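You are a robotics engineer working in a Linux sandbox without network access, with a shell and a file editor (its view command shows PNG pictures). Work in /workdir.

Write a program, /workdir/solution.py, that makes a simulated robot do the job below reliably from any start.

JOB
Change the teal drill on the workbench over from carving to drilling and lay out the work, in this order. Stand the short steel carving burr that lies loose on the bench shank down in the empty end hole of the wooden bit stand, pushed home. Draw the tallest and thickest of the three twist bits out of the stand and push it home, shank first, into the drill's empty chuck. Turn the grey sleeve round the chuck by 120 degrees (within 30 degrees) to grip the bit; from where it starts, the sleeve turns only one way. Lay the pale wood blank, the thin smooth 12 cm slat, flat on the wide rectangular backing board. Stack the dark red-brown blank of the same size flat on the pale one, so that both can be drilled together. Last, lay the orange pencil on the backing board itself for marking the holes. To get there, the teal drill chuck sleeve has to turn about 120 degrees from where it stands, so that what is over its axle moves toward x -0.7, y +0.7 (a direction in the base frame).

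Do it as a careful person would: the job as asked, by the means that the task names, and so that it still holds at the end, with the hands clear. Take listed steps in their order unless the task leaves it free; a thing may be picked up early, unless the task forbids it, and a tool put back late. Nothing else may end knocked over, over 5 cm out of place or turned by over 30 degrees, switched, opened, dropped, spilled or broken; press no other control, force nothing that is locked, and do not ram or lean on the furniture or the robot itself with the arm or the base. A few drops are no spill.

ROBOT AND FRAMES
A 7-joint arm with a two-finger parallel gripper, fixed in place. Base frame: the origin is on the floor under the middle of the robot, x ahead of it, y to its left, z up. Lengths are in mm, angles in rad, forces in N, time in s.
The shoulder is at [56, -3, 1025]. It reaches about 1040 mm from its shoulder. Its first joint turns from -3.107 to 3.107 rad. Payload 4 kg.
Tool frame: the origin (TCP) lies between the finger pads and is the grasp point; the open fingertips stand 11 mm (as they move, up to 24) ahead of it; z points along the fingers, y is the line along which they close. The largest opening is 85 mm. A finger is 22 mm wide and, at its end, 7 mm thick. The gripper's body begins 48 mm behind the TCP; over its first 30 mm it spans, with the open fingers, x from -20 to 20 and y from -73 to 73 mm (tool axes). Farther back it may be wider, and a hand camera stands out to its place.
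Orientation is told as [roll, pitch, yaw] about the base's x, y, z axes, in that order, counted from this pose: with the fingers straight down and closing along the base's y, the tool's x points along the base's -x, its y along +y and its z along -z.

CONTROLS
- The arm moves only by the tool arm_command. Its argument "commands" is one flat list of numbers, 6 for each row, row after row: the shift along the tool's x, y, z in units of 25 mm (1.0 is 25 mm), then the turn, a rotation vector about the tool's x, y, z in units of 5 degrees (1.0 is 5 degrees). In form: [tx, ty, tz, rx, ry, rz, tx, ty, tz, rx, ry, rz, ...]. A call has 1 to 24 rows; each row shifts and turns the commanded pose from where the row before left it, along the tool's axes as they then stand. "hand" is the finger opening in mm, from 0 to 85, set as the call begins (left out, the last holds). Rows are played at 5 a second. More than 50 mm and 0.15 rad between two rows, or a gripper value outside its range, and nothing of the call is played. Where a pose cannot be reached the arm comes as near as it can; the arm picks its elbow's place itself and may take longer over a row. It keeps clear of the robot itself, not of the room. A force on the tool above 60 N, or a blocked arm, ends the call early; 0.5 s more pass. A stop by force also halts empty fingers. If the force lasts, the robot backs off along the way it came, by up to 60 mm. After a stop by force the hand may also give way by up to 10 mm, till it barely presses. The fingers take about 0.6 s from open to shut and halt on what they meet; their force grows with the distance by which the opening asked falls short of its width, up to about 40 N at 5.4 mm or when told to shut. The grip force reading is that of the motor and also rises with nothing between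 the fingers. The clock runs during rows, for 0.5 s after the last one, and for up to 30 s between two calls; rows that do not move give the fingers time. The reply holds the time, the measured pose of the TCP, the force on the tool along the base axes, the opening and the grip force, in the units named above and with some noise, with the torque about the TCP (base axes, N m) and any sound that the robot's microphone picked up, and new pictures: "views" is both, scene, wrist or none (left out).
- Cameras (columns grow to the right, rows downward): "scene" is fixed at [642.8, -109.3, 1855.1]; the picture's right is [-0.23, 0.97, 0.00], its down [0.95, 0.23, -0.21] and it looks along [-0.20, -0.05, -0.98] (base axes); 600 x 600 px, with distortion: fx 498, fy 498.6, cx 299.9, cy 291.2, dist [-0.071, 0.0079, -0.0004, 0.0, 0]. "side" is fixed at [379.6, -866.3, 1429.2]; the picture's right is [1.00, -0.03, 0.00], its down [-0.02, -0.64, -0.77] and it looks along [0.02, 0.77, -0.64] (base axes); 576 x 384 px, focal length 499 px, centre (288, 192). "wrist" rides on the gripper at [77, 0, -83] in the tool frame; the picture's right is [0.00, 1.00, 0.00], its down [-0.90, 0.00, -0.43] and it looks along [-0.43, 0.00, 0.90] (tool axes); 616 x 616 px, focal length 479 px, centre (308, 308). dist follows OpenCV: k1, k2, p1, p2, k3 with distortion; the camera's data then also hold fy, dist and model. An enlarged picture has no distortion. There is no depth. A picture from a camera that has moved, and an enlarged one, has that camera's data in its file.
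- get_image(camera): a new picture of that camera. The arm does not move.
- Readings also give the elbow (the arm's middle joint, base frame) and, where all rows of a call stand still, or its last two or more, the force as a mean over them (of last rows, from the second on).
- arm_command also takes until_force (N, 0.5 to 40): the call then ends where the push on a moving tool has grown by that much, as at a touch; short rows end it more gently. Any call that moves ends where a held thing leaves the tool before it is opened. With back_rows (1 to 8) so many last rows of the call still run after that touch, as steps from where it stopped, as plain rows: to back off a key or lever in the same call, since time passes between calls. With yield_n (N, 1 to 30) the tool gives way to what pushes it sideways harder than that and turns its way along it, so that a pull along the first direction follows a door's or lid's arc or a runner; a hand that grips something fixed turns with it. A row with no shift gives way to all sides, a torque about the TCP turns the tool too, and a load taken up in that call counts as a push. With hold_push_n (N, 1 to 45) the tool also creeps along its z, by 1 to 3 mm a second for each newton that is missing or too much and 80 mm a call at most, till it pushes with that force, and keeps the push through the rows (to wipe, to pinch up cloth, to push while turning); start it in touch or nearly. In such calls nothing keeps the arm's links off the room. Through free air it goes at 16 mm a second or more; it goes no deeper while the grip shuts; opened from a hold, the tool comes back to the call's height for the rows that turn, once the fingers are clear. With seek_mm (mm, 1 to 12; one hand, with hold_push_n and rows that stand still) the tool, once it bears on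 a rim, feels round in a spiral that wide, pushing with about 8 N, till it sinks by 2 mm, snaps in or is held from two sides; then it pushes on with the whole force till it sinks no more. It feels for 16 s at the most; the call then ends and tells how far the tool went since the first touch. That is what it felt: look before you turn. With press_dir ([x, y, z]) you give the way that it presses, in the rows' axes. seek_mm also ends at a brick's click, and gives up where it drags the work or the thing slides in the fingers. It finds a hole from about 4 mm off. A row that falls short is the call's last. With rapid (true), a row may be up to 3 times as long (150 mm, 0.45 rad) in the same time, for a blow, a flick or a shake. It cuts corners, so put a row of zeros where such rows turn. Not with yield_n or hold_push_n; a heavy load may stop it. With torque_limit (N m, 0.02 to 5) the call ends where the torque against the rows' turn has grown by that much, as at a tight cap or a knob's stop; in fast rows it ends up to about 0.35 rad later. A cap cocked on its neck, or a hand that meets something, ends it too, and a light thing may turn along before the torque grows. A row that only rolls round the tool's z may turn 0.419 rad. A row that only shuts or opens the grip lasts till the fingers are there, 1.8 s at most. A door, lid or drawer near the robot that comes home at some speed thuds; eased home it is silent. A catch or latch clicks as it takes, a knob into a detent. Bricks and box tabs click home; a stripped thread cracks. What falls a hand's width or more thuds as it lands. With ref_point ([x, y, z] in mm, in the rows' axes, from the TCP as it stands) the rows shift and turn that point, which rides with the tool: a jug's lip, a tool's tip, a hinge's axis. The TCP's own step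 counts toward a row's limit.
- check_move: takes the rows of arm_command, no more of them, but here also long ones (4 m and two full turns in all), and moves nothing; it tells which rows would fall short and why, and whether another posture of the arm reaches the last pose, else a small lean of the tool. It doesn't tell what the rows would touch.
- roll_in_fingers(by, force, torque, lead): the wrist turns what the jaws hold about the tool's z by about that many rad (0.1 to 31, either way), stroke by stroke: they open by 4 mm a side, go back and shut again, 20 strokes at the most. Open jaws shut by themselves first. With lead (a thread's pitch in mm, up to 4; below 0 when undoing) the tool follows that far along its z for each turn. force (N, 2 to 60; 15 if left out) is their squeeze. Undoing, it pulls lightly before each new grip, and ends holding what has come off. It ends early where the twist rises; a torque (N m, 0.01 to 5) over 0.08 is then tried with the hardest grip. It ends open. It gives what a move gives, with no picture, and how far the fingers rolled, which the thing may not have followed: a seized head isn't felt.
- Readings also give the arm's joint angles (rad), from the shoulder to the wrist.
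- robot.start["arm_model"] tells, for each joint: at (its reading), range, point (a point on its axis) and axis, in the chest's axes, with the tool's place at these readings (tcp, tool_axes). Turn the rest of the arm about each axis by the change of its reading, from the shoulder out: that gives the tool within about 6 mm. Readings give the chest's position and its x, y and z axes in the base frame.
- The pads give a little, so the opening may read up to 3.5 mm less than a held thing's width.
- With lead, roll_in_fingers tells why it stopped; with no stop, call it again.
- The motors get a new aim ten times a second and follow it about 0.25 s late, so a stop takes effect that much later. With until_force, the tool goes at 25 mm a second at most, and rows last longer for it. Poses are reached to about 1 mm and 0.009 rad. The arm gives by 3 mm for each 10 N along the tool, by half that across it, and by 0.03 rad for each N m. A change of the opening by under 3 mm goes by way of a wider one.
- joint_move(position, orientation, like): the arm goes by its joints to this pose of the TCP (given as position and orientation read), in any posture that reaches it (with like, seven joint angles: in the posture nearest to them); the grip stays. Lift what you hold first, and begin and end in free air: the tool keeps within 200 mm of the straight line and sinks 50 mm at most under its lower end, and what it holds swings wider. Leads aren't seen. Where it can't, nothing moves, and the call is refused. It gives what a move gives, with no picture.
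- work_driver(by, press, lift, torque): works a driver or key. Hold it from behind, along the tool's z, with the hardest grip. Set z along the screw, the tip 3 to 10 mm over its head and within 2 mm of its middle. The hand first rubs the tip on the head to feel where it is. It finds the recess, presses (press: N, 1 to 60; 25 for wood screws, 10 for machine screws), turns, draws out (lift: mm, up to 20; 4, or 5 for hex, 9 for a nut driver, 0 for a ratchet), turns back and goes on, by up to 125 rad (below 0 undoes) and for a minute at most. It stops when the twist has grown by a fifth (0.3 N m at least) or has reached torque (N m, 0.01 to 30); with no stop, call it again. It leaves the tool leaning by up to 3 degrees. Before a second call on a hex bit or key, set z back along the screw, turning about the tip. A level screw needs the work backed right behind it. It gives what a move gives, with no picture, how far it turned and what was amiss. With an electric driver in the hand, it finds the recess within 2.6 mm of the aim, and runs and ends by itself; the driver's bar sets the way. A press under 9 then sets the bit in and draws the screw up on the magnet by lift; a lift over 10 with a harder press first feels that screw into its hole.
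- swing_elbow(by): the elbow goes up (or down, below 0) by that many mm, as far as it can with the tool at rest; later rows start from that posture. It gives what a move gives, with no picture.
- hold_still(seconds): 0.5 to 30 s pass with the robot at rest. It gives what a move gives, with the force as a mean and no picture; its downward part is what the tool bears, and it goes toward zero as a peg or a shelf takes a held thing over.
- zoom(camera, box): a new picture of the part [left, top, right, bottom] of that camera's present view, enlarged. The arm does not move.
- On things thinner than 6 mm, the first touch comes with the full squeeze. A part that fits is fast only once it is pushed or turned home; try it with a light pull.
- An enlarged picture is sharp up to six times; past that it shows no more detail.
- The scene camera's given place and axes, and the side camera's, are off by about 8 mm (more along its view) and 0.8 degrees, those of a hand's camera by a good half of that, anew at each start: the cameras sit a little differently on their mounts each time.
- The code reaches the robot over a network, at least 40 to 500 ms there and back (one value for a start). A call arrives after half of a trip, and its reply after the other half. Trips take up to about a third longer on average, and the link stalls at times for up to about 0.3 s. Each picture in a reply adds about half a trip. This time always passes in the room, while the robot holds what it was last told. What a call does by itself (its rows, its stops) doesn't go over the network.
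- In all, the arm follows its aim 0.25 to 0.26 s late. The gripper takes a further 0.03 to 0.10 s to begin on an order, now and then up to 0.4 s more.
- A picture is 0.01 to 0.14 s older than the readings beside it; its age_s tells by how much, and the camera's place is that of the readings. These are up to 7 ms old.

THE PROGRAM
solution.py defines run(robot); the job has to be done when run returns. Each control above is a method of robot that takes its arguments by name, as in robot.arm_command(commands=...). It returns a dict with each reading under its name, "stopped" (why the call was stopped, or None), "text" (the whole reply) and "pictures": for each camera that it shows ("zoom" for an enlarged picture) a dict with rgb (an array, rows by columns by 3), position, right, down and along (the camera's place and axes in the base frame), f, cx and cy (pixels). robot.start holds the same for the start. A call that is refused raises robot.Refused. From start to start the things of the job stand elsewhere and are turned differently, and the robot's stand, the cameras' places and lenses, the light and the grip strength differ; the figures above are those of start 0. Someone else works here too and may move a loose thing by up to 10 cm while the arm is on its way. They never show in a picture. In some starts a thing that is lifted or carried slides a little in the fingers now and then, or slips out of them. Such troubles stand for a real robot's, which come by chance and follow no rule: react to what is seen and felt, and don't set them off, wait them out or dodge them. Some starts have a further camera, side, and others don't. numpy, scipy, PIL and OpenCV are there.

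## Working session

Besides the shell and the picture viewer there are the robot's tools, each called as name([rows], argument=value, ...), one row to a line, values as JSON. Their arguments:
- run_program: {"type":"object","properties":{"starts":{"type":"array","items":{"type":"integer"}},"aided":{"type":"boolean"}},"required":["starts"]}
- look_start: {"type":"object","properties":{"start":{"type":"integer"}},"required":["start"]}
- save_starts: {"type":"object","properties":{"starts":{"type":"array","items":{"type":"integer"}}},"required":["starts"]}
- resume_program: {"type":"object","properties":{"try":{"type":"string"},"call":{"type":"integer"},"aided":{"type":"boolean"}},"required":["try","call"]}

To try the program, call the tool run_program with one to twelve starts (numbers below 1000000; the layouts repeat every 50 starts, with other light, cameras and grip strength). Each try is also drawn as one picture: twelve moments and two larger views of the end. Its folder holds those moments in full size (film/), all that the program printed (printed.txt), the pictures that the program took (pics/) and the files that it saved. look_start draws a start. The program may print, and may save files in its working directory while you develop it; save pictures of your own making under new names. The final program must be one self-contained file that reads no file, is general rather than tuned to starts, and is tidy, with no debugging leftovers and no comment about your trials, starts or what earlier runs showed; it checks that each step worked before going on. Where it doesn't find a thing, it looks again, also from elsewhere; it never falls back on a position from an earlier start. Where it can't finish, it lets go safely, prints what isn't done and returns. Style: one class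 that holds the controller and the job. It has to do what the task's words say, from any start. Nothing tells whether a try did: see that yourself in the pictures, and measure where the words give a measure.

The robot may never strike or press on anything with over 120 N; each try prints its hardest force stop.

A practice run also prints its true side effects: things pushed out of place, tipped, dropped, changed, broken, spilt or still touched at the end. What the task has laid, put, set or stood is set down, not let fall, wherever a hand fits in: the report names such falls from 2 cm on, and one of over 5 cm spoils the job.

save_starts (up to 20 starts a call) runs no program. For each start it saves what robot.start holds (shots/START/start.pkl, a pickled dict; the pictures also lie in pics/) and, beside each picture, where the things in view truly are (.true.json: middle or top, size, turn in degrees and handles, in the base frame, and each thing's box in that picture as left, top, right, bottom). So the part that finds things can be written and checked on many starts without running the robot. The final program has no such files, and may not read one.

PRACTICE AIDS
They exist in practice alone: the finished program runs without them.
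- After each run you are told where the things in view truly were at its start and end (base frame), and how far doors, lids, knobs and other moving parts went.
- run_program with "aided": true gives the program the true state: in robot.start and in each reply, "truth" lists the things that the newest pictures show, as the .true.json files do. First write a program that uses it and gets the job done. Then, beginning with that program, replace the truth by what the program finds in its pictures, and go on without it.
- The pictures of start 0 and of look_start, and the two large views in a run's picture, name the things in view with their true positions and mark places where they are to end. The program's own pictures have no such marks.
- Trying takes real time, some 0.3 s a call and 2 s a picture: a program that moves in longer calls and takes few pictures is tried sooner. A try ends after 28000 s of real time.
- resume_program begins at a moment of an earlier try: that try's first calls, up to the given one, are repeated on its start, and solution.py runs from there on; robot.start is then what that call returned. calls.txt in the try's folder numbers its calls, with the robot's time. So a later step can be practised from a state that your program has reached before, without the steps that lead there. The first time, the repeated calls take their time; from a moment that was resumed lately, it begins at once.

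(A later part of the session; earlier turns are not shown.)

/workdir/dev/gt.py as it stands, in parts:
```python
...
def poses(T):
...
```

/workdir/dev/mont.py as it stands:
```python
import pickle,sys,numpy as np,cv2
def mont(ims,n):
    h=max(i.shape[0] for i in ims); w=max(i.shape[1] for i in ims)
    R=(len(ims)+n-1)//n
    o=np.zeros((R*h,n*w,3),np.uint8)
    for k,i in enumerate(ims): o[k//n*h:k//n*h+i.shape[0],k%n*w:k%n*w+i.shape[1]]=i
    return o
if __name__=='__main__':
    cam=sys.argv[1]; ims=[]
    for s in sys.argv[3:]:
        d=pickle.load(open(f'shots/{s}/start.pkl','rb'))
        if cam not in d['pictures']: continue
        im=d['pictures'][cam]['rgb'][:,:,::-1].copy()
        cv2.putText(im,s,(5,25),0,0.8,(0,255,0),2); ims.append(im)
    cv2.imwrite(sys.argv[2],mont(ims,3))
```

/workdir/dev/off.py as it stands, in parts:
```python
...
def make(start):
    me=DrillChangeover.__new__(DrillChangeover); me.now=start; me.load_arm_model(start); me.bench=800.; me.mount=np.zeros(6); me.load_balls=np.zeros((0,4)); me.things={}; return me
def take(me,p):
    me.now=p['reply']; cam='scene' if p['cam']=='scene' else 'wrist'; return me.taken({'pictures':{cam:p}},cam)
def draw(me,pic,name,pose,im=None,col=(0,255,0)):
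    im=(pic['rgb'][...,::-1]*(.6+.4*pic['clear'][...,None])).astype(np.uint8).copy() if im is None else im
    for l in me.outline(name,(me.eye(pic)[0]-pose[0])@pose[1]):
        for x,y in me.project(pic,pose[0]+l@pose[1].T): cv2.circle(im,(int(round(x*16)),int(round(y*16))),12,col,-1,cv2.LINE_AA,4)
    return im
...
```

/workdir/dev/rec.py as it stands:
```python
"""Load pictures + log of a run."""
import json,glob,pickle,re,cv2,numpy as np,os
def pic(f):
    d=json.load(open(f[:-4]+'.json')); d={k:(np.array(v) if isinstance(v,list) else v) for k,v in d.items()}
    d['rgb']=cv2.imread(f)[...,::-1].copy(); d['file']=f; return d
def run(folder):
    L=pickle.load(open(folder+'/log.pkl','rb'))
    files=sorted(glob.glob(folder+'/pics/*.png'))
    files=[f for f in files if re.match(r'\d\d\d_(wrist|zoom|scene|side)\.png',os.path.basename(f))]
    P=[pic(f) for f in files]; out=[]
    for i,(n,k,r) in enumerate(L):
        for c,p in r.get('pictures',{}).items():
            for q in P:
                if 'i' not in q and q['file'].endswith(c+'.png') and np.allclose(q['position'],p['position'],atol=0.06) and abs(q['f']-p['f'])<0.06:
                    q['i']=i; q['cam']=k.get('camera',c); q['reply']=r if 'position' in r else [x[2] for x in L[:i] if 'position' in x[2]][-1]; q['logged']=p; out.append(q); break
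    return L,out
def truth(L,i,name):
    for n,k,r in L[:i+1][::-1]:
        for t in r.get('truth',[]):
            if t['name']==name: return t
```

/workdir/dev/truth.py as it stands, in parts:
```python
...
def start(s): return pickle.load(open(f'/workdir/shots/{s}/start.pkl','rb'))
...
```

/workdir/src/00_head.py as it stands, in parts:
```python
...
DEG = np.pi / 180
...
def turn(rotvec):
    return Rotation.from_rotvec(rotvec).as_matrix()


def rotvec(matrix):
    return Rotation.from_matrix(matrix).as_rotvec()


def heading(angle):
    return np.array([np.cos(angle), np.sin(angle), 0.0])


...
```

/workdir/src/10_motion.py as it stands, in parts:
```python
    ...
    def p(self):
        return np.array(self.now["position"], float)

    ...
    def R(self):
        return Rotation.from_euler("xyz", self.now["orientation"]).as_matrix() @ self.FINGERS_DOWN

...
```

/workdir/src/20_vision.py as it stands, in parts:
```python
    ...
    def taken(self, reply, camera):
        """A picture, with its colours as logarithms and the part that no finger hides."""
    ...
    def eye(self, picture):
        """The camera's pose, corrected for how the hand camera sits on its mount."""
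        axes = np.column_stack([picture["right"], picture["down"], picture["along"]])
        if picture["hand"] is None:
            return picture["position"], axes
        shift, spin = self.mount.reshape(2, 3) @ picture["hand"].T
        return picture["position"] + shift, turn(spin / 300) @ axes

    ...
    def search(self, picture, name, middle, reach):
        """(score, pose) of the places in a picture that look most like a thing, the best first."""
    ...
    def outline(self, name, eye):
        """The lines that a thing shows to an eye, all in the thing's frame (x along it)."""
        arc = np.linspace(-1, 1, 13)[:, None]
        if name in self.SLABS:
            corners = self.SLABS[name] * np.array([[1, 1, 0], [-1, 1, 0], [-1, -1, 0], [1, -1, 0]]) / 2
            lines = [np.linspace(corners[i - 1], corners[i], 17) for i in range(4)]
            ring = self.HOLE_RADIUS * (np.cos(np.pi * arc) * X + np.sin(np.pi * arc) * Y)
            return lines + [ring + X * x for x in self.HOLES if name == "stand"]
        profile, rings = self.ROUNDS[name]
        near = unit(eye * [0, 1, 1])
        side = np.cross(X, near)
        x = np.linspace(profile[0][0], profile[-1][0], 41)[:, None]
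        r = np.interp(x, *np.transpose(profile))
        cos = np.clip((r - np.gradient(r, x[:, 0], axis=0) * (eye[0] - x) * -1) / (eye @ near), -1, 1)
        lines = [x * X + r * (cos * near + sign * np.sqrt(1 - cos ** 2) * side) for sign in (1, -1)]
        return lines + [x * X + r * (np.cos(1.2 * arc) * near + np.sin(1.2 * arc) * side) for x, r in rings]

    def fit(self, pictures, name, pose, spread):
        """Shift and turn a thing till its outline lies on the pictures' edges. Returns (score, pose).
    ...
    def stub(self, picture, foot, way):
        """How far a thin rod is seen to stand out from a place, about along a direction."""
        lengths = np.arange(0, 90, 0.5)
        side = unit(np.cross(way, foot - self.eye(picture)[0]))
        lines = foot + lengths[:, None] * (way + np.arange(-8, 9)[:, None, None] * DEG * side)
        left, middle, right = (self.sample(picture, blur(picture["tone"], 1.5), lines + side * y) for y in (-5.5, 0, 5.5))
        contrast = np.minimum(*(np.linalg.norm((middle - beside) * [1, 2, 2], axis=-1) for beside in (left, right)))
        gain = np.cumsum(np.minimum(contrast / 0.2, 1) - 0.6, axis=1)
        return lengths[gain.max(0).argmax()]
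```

View /tmp/v/a.png

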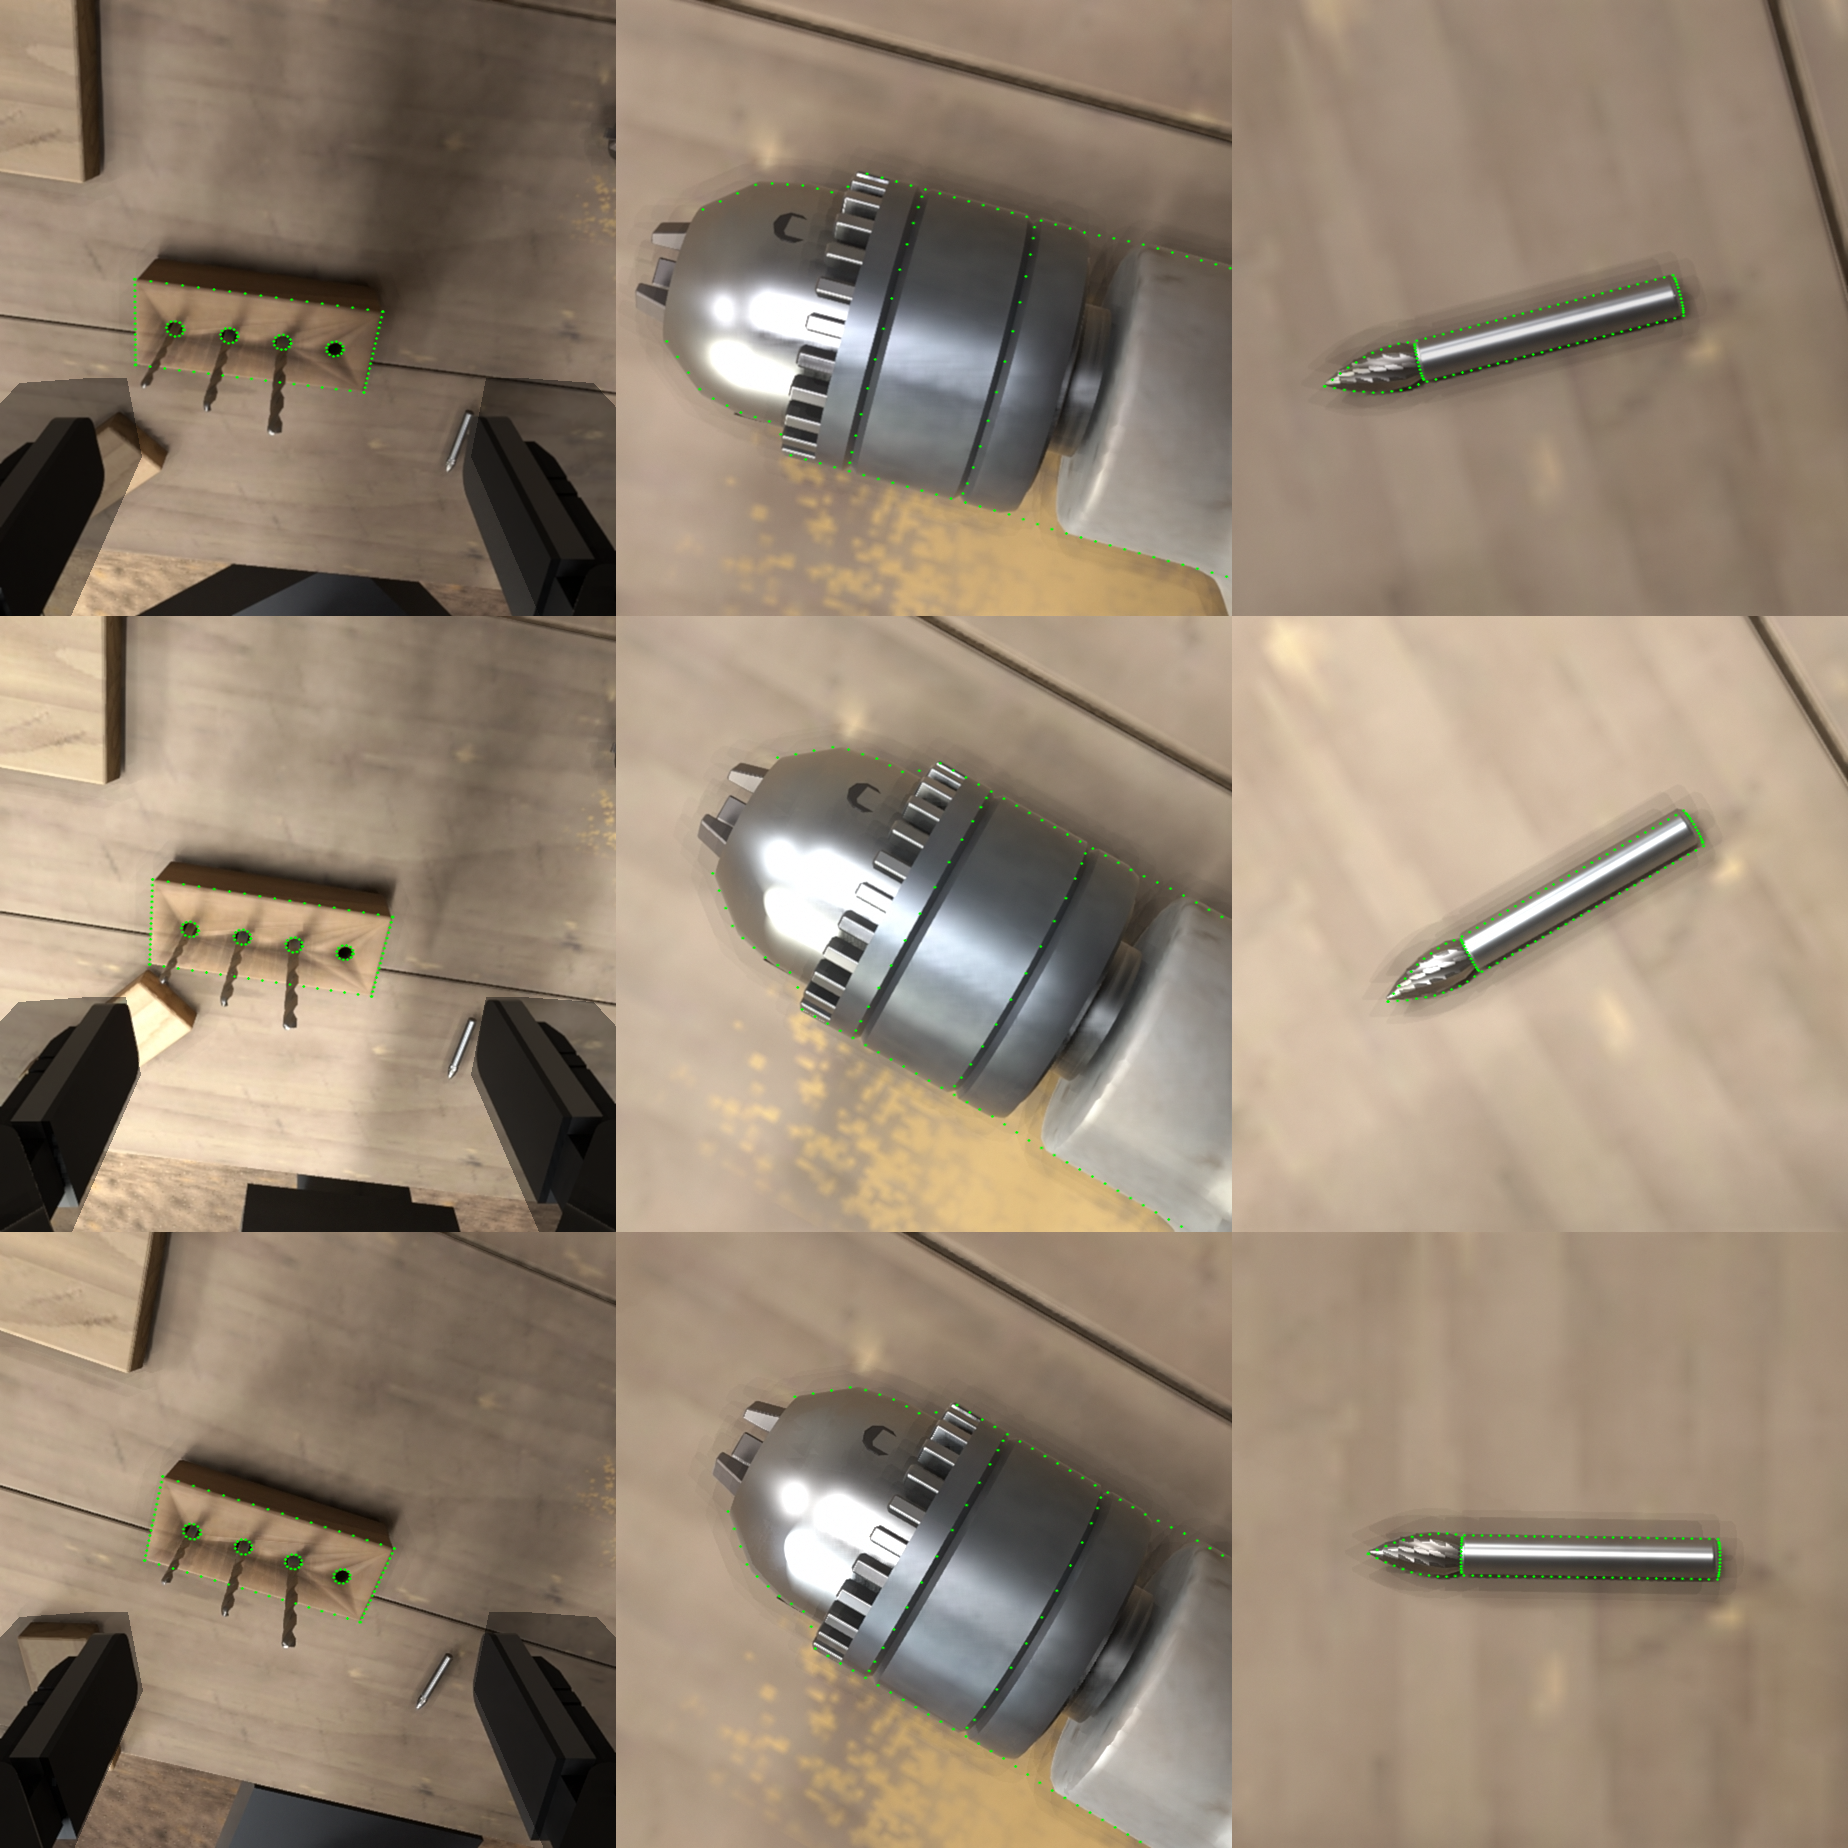

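```bash
cd /workdir; python3 - <<'E'
s=open('/workdir/src/20_vision.py').read()
s=s.replace("(r - np.gradient(r, x[:, 0], axis=0) * (eye[0] - x) * -1)","(r + np.gradient(r, x[:, 0], axis=0) * (eye[0] - x))")
s=s.replace('''        contrast = np.minimum(*(np.linalg.norm((middle - beside) * [1, 2, 2], axis=-1) for beside in (left, right)))
        gain = np.cumsum(np.minimum(contrast / 0.2, 1) - 0.6, axis=1)
''','''        contrast = ((middle - left) * (middle - right)) @ [1, 4, 4]
        gain = np.cumsum(np.clip(contrast / 0.2 ** 2, 0, 1) - 0.6, axis=1)
''')
open('/workdir/src/20_vision.py','w').write(s)
E
cat > /tmp/t.py <<'E'
import sys; sys.path.insert(0,'/workdir/dev')
from off import *
ims=[]; C=pickle.load(open('/tmp/C.pkl','rb')); rng=np.random.default_rng(1)
for s,a in ((0,15),(3,15),(6,15),(36,12),(39,9)):
    L,P=rec.run(f'/workdir/runs/009_start{s}'); me=make(L[0][2]); me.mount,me.bench=C[s]; G=gt.poses(truth.truth(s))
    Zs=[p for p in P if 'zoom' in p['file']]; W=[take(me,p) for p in P if 'wrist' in p['file']]
    for w in W[1:7]: print([float(me.stub(w,G['stand'][0]+heading(G['stand'][1])*x,Z)) for x in me.HOLES],end='')
    print()
    for name,tn,k,ax in (('burr','carving burr',3,[np.cos(a*DEG),0,-np.sin(a*DEG)]),('burr','carving burr',4,[np.cos(a*DEG),0,-np.sin(a*DEG)]),('shank','thick drill bit',7,[-np.cos(50*DEG),0,-np.sin(50*DEG)]),('shank','thick drill bit',8,[-np.cos(50*DEG),0,-np.sin(50*DEG)])):
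        pics=[take(me,Zs[j]) for j in ((k,) if k!=8 else (8,9))]
        c=np.array(rec.truth(L,Zs[k]['i'],tn)['centre']); ax=np.array(ax); Rt=np.column_stack([ax,Y,np.cross(ax,Y)]); R=me.R@Rt
        e=-26 if name=='burr' else -49
        print(s,name,k,end=' ')
        for trial in range(3):
            d=rng.normal(size=3)*[2,0,2]*(trial>0); w=rng.normal()*3*DEG*(trial>0)
            sc,pose=me.fit(pics,name,(c+R@d,R@turn(Y*w)),(3,.4,3,0,4,.6))
            print('| %.2f'%sc,R.T@(pose[0]+pose[1][:,0]*e-c-R[:,0]*e),np.round(rotvec(R.T@pose[1])[1]/DEG,1),end='')
            if trial==0 and s in(0,6,39): ims.append(draw(me,pics[-1],name,pose))
        print()
cv2.imwrite('/tmp/v/a.png',cv2.resize(mont(ims,4),None,fx=.75,fy=.75,interpolation=cv2.INTER_AREA))
E
cat > dev/scene_test.py <<'E'
import sys; sys.path.insert(0,'/workdir/dev')
from off import *
N={'pale':'pale blank','dark':'dark blank','chuck':'drill'}
for kind in sys.argv[1:]:
    rows=[];t=time.time()
    for s in range(40):
        st=truth.start(s); me=make(st); p=me.taken(st,'scene'); G=gt.poses(truth.truth(s)); c,a=G[kind]
        if kind=='chuck': c=c-heading(a)*43
        u=heading(G['board'][1]); v=np.cross(Z,u)
        mid=p['position']+p['along']*(800-p['position'][2])/p['along'][2]
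        out=me.search(p,N.get(kind,kind),mid,660)
        good=[o for o in out if np.linalg.norm((o[1][0]-c)[:2])<40]; bad=[o for o in out if np.linalg.norm((o[1][0]-c)[:2])>=40]+[(0,(c,))]
        g=good[0][0] if good else 0; rows.append((g,bad[0][0])); d=bad[0][1][0]-G['board'][0]
        if g<bad[0][0]*1.3: print(kind,s,'good %.2f bad %.2f at'%(g,bad[0][0]),int(d@u),int(d@v),flush=True)
    rows=np.array(rows); print(kind,'good',np.percentile(rows[:,0],[0,10,50,90]),'bad',np.percentile(rows[:,1],[10,50,90,100]),'%.1fs'%((time.time()-t)/40),flush=True)
E
export OMP_NUM_THREADS=1 OPENBLAS_NUM_THREADS=1; (timeout 570 python3 dev/scene_test.py chuck pale burr > /tmp/o1 & python3 /tmp/t.py > /tmp/o2; wait); cat /tmp/o1 /tmp/o2
```

```text
chuck 1 good 0.15 bad 0.15 at 394 283
chuck 8 good 0.17 bad 0.17 at -168 -380
chuck 13 good 0.24 bad 0.25 at -397 -443
chuck 17 good 0.21 bad 0.17 at -310 681
chuck 20 good 0.18 bad 0.20 at -174 -394
chuck 23 good 0.16 bad 0.14 at -71 -380
[64.0, 83.5, 60.5, 52.5][78.0, 68.5, 76.0, 3.0][24.5, 73.5, 63.0, 52.5][89.5, 89.5, 89.5, 55.5][89.5, 89.5, 89.5, 55.5][46.5, 74.0, 42.0, 42.5]
0 burr 3 | 0.65 [-1.18 -0.04 -1.84] -0.9| 0.65 [-0.62 -0.07 -2.03] -0.5| 0.65 [-0.83 -0.08 -1.92] -0.6
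0 burr 4 | 0.66 [1.52 0.24 0.55] 2.1| 0.66 [1.7  0.26 0.48] 2.2| 0.65 [1.18 0.2  0.9 ] 2.1
0 shank 7 | 0.71 [-1.91 -0.99 -0.57] -1.0| 0.70 [-0.81 -0.91  0.61] -1.9| 0.71 [-1.87 -0.99 -0.52] -1.0
0 shank 8 | 0.73 [-2.6   0.12 -1.38] -0.0| 0.73 [-2.71  0.12 -1.49] 0.1| 0.73 [-2.59  0.12 -1.37] -0.0
[45.5, 89.5, 89.5, 23.0][18.5, 72.5, 62.0, 60.0][24.5, 73.5, 64.0, 47.5][53.0, 89.5, 89.5, 55.5][57.5, 89.5, 89.5, 55.5][44.5, 74.0, 89.5, 87.5]
3 burr 3 | 0.68 [-0.94  0.33  0.04] 0.9| 0.65 [-5.66 -0.34 -3.41] -11.4| 0.64 [-4.07 -0.39 -4.4 ] -10.5
3 burr 4 | 0.66 [-1.05 -0.13 -5.5 ] -10.1| 0.58 [-3.57  0.22  2.74] -1.0| 0.66 [-2.23 -0.12 -4.74] -10.7
3 shank 7 | 0.66 [-1.59  0.19 -1.6 ] -0.1| 0.66 [-1.69  0.19 -1.71] -0.0| 0.66 [-1.94  0.18 -1.97] 0.2
3 shank 8 | 0.69 [-2.98  0.48 -2.41] 0.8| 0.69 [-2.76  0.48 -2.19] 0.6| 0.68 [-2.54  0.48 -1.97] 0.5
[58.0, 89.5, 83.5, 29.0][19.0, 73.5, 63.0, 52.0][23.0, 73.0, 63.5, 52.5][89.5, 89.5, 89.5, 56.5][40.5, 89.5, 89.5, 57.5][45.5, 73.5, 87.5, 85.0]
6 burr 3 | 0.66 [-4.9   0.21 -1.39] -5.8| 0.66 [-4.99  0.22 -1.3 ] -5.7| 0.66 [-4.39  0.19 -2.23] -6.4
6 burr 4 | 0.61 [-3.41 -0.37 -0.42] -6.6| 0.61 [-3.43 -0.37 -0.4 ] -6.6| 0.61 [-3.31 -0.37 -0.49] -6.6
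6 shank 7 | 0.56 [-2.34 -0.08 -2.12] -0.6| 0.56 [-2.38 -0.07 -2.15] -0.5| 0.56 [-2.72 -0.07 -2.53] -0.3
6 shank 8 | 0.67 [-2.77 -0.81 -2.73] -0.3| 0.67 [-2.73 -0.81 -2.69] -0.3| 0.67 [-2.92 -0.81 -2.9 ] -0.2
[58.5, 89.5, 89.5, 30.5][16.0, 73.0, 62.5, 53.0][22.0, 73.0, 64.5, 53.0][55.0, 89.5, 89.5, 57.5][40.0, 89.5, 89.5, 58.0][44.0, 68.5, 89.5, 29.0]
36 burr 3 | 0.62 [-0.47  1.02 -1.74] -1.3| 0.62 [-0.56  1.02 -1.71] -1.4| 0.61 [ 0.31  0.96 -1.33] 0.4
36 burr 4 | 0.67 [0.73 0.57 1.13] 1.5| 0.67 [1.07 0.61 0.96] 1.7| 0.66 [0.29 0.55 1.43] 1.3
36 shank 7 | 0.66 [-1.8  -0.47 -1.06] -0.0| 0.66 [-2.68 -0.51 -1.99] 0.7| 0.66 [-1.92 -0.47 -1.19] 0.1
36 shank 8 | 0.71 [-2.15 -1.03 -1.43] 0.5| 0.71 [-2.19 -1.03 -1.47] 0.5| 0.71 [-2.49 -1.04 -1.79] 0.8
[53.0, 89.5, 89.5, 26.5][18.0, 73.0, 62.5, 53.0][22.5, 74.0, 64.0, 53.5][89.5, 89.5, 89.5, 57.5][89.5, 89.5, 89.5, 58.0][45.0, 73.5, 89.5, 88.5]
39 burr 3 | 0.64 [-3.71  0.42  2.6 ] -1.3| 0.64 [-3.59  0.46  2.31] -1.5| 0.64 [ 0.35  0.78 -0.92] 0.2
39 burr 4 | 0.69 [2.04 0.21 0.96] 1.9| 0.69 [0.72 0.23 0.91] -0.3| 0.69 [1.2  0.27 0.54] -0.0
39 shank 7 | 0.70 [-1.52 -0.88 -0.93] -1.0| 0.71 [-1.72 -0.89 -1.13] -0.8| 0.71 [-2.42 -0.94 -1.86] -0.3
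39 shank 8 | 0.74 [-1.94  0.12 -2.34] 0.0| 0.74 [-1.9   0.12 -2.3 ] -0.0| 0.74 [-2.12  0.1  -2.53] 0.1
```

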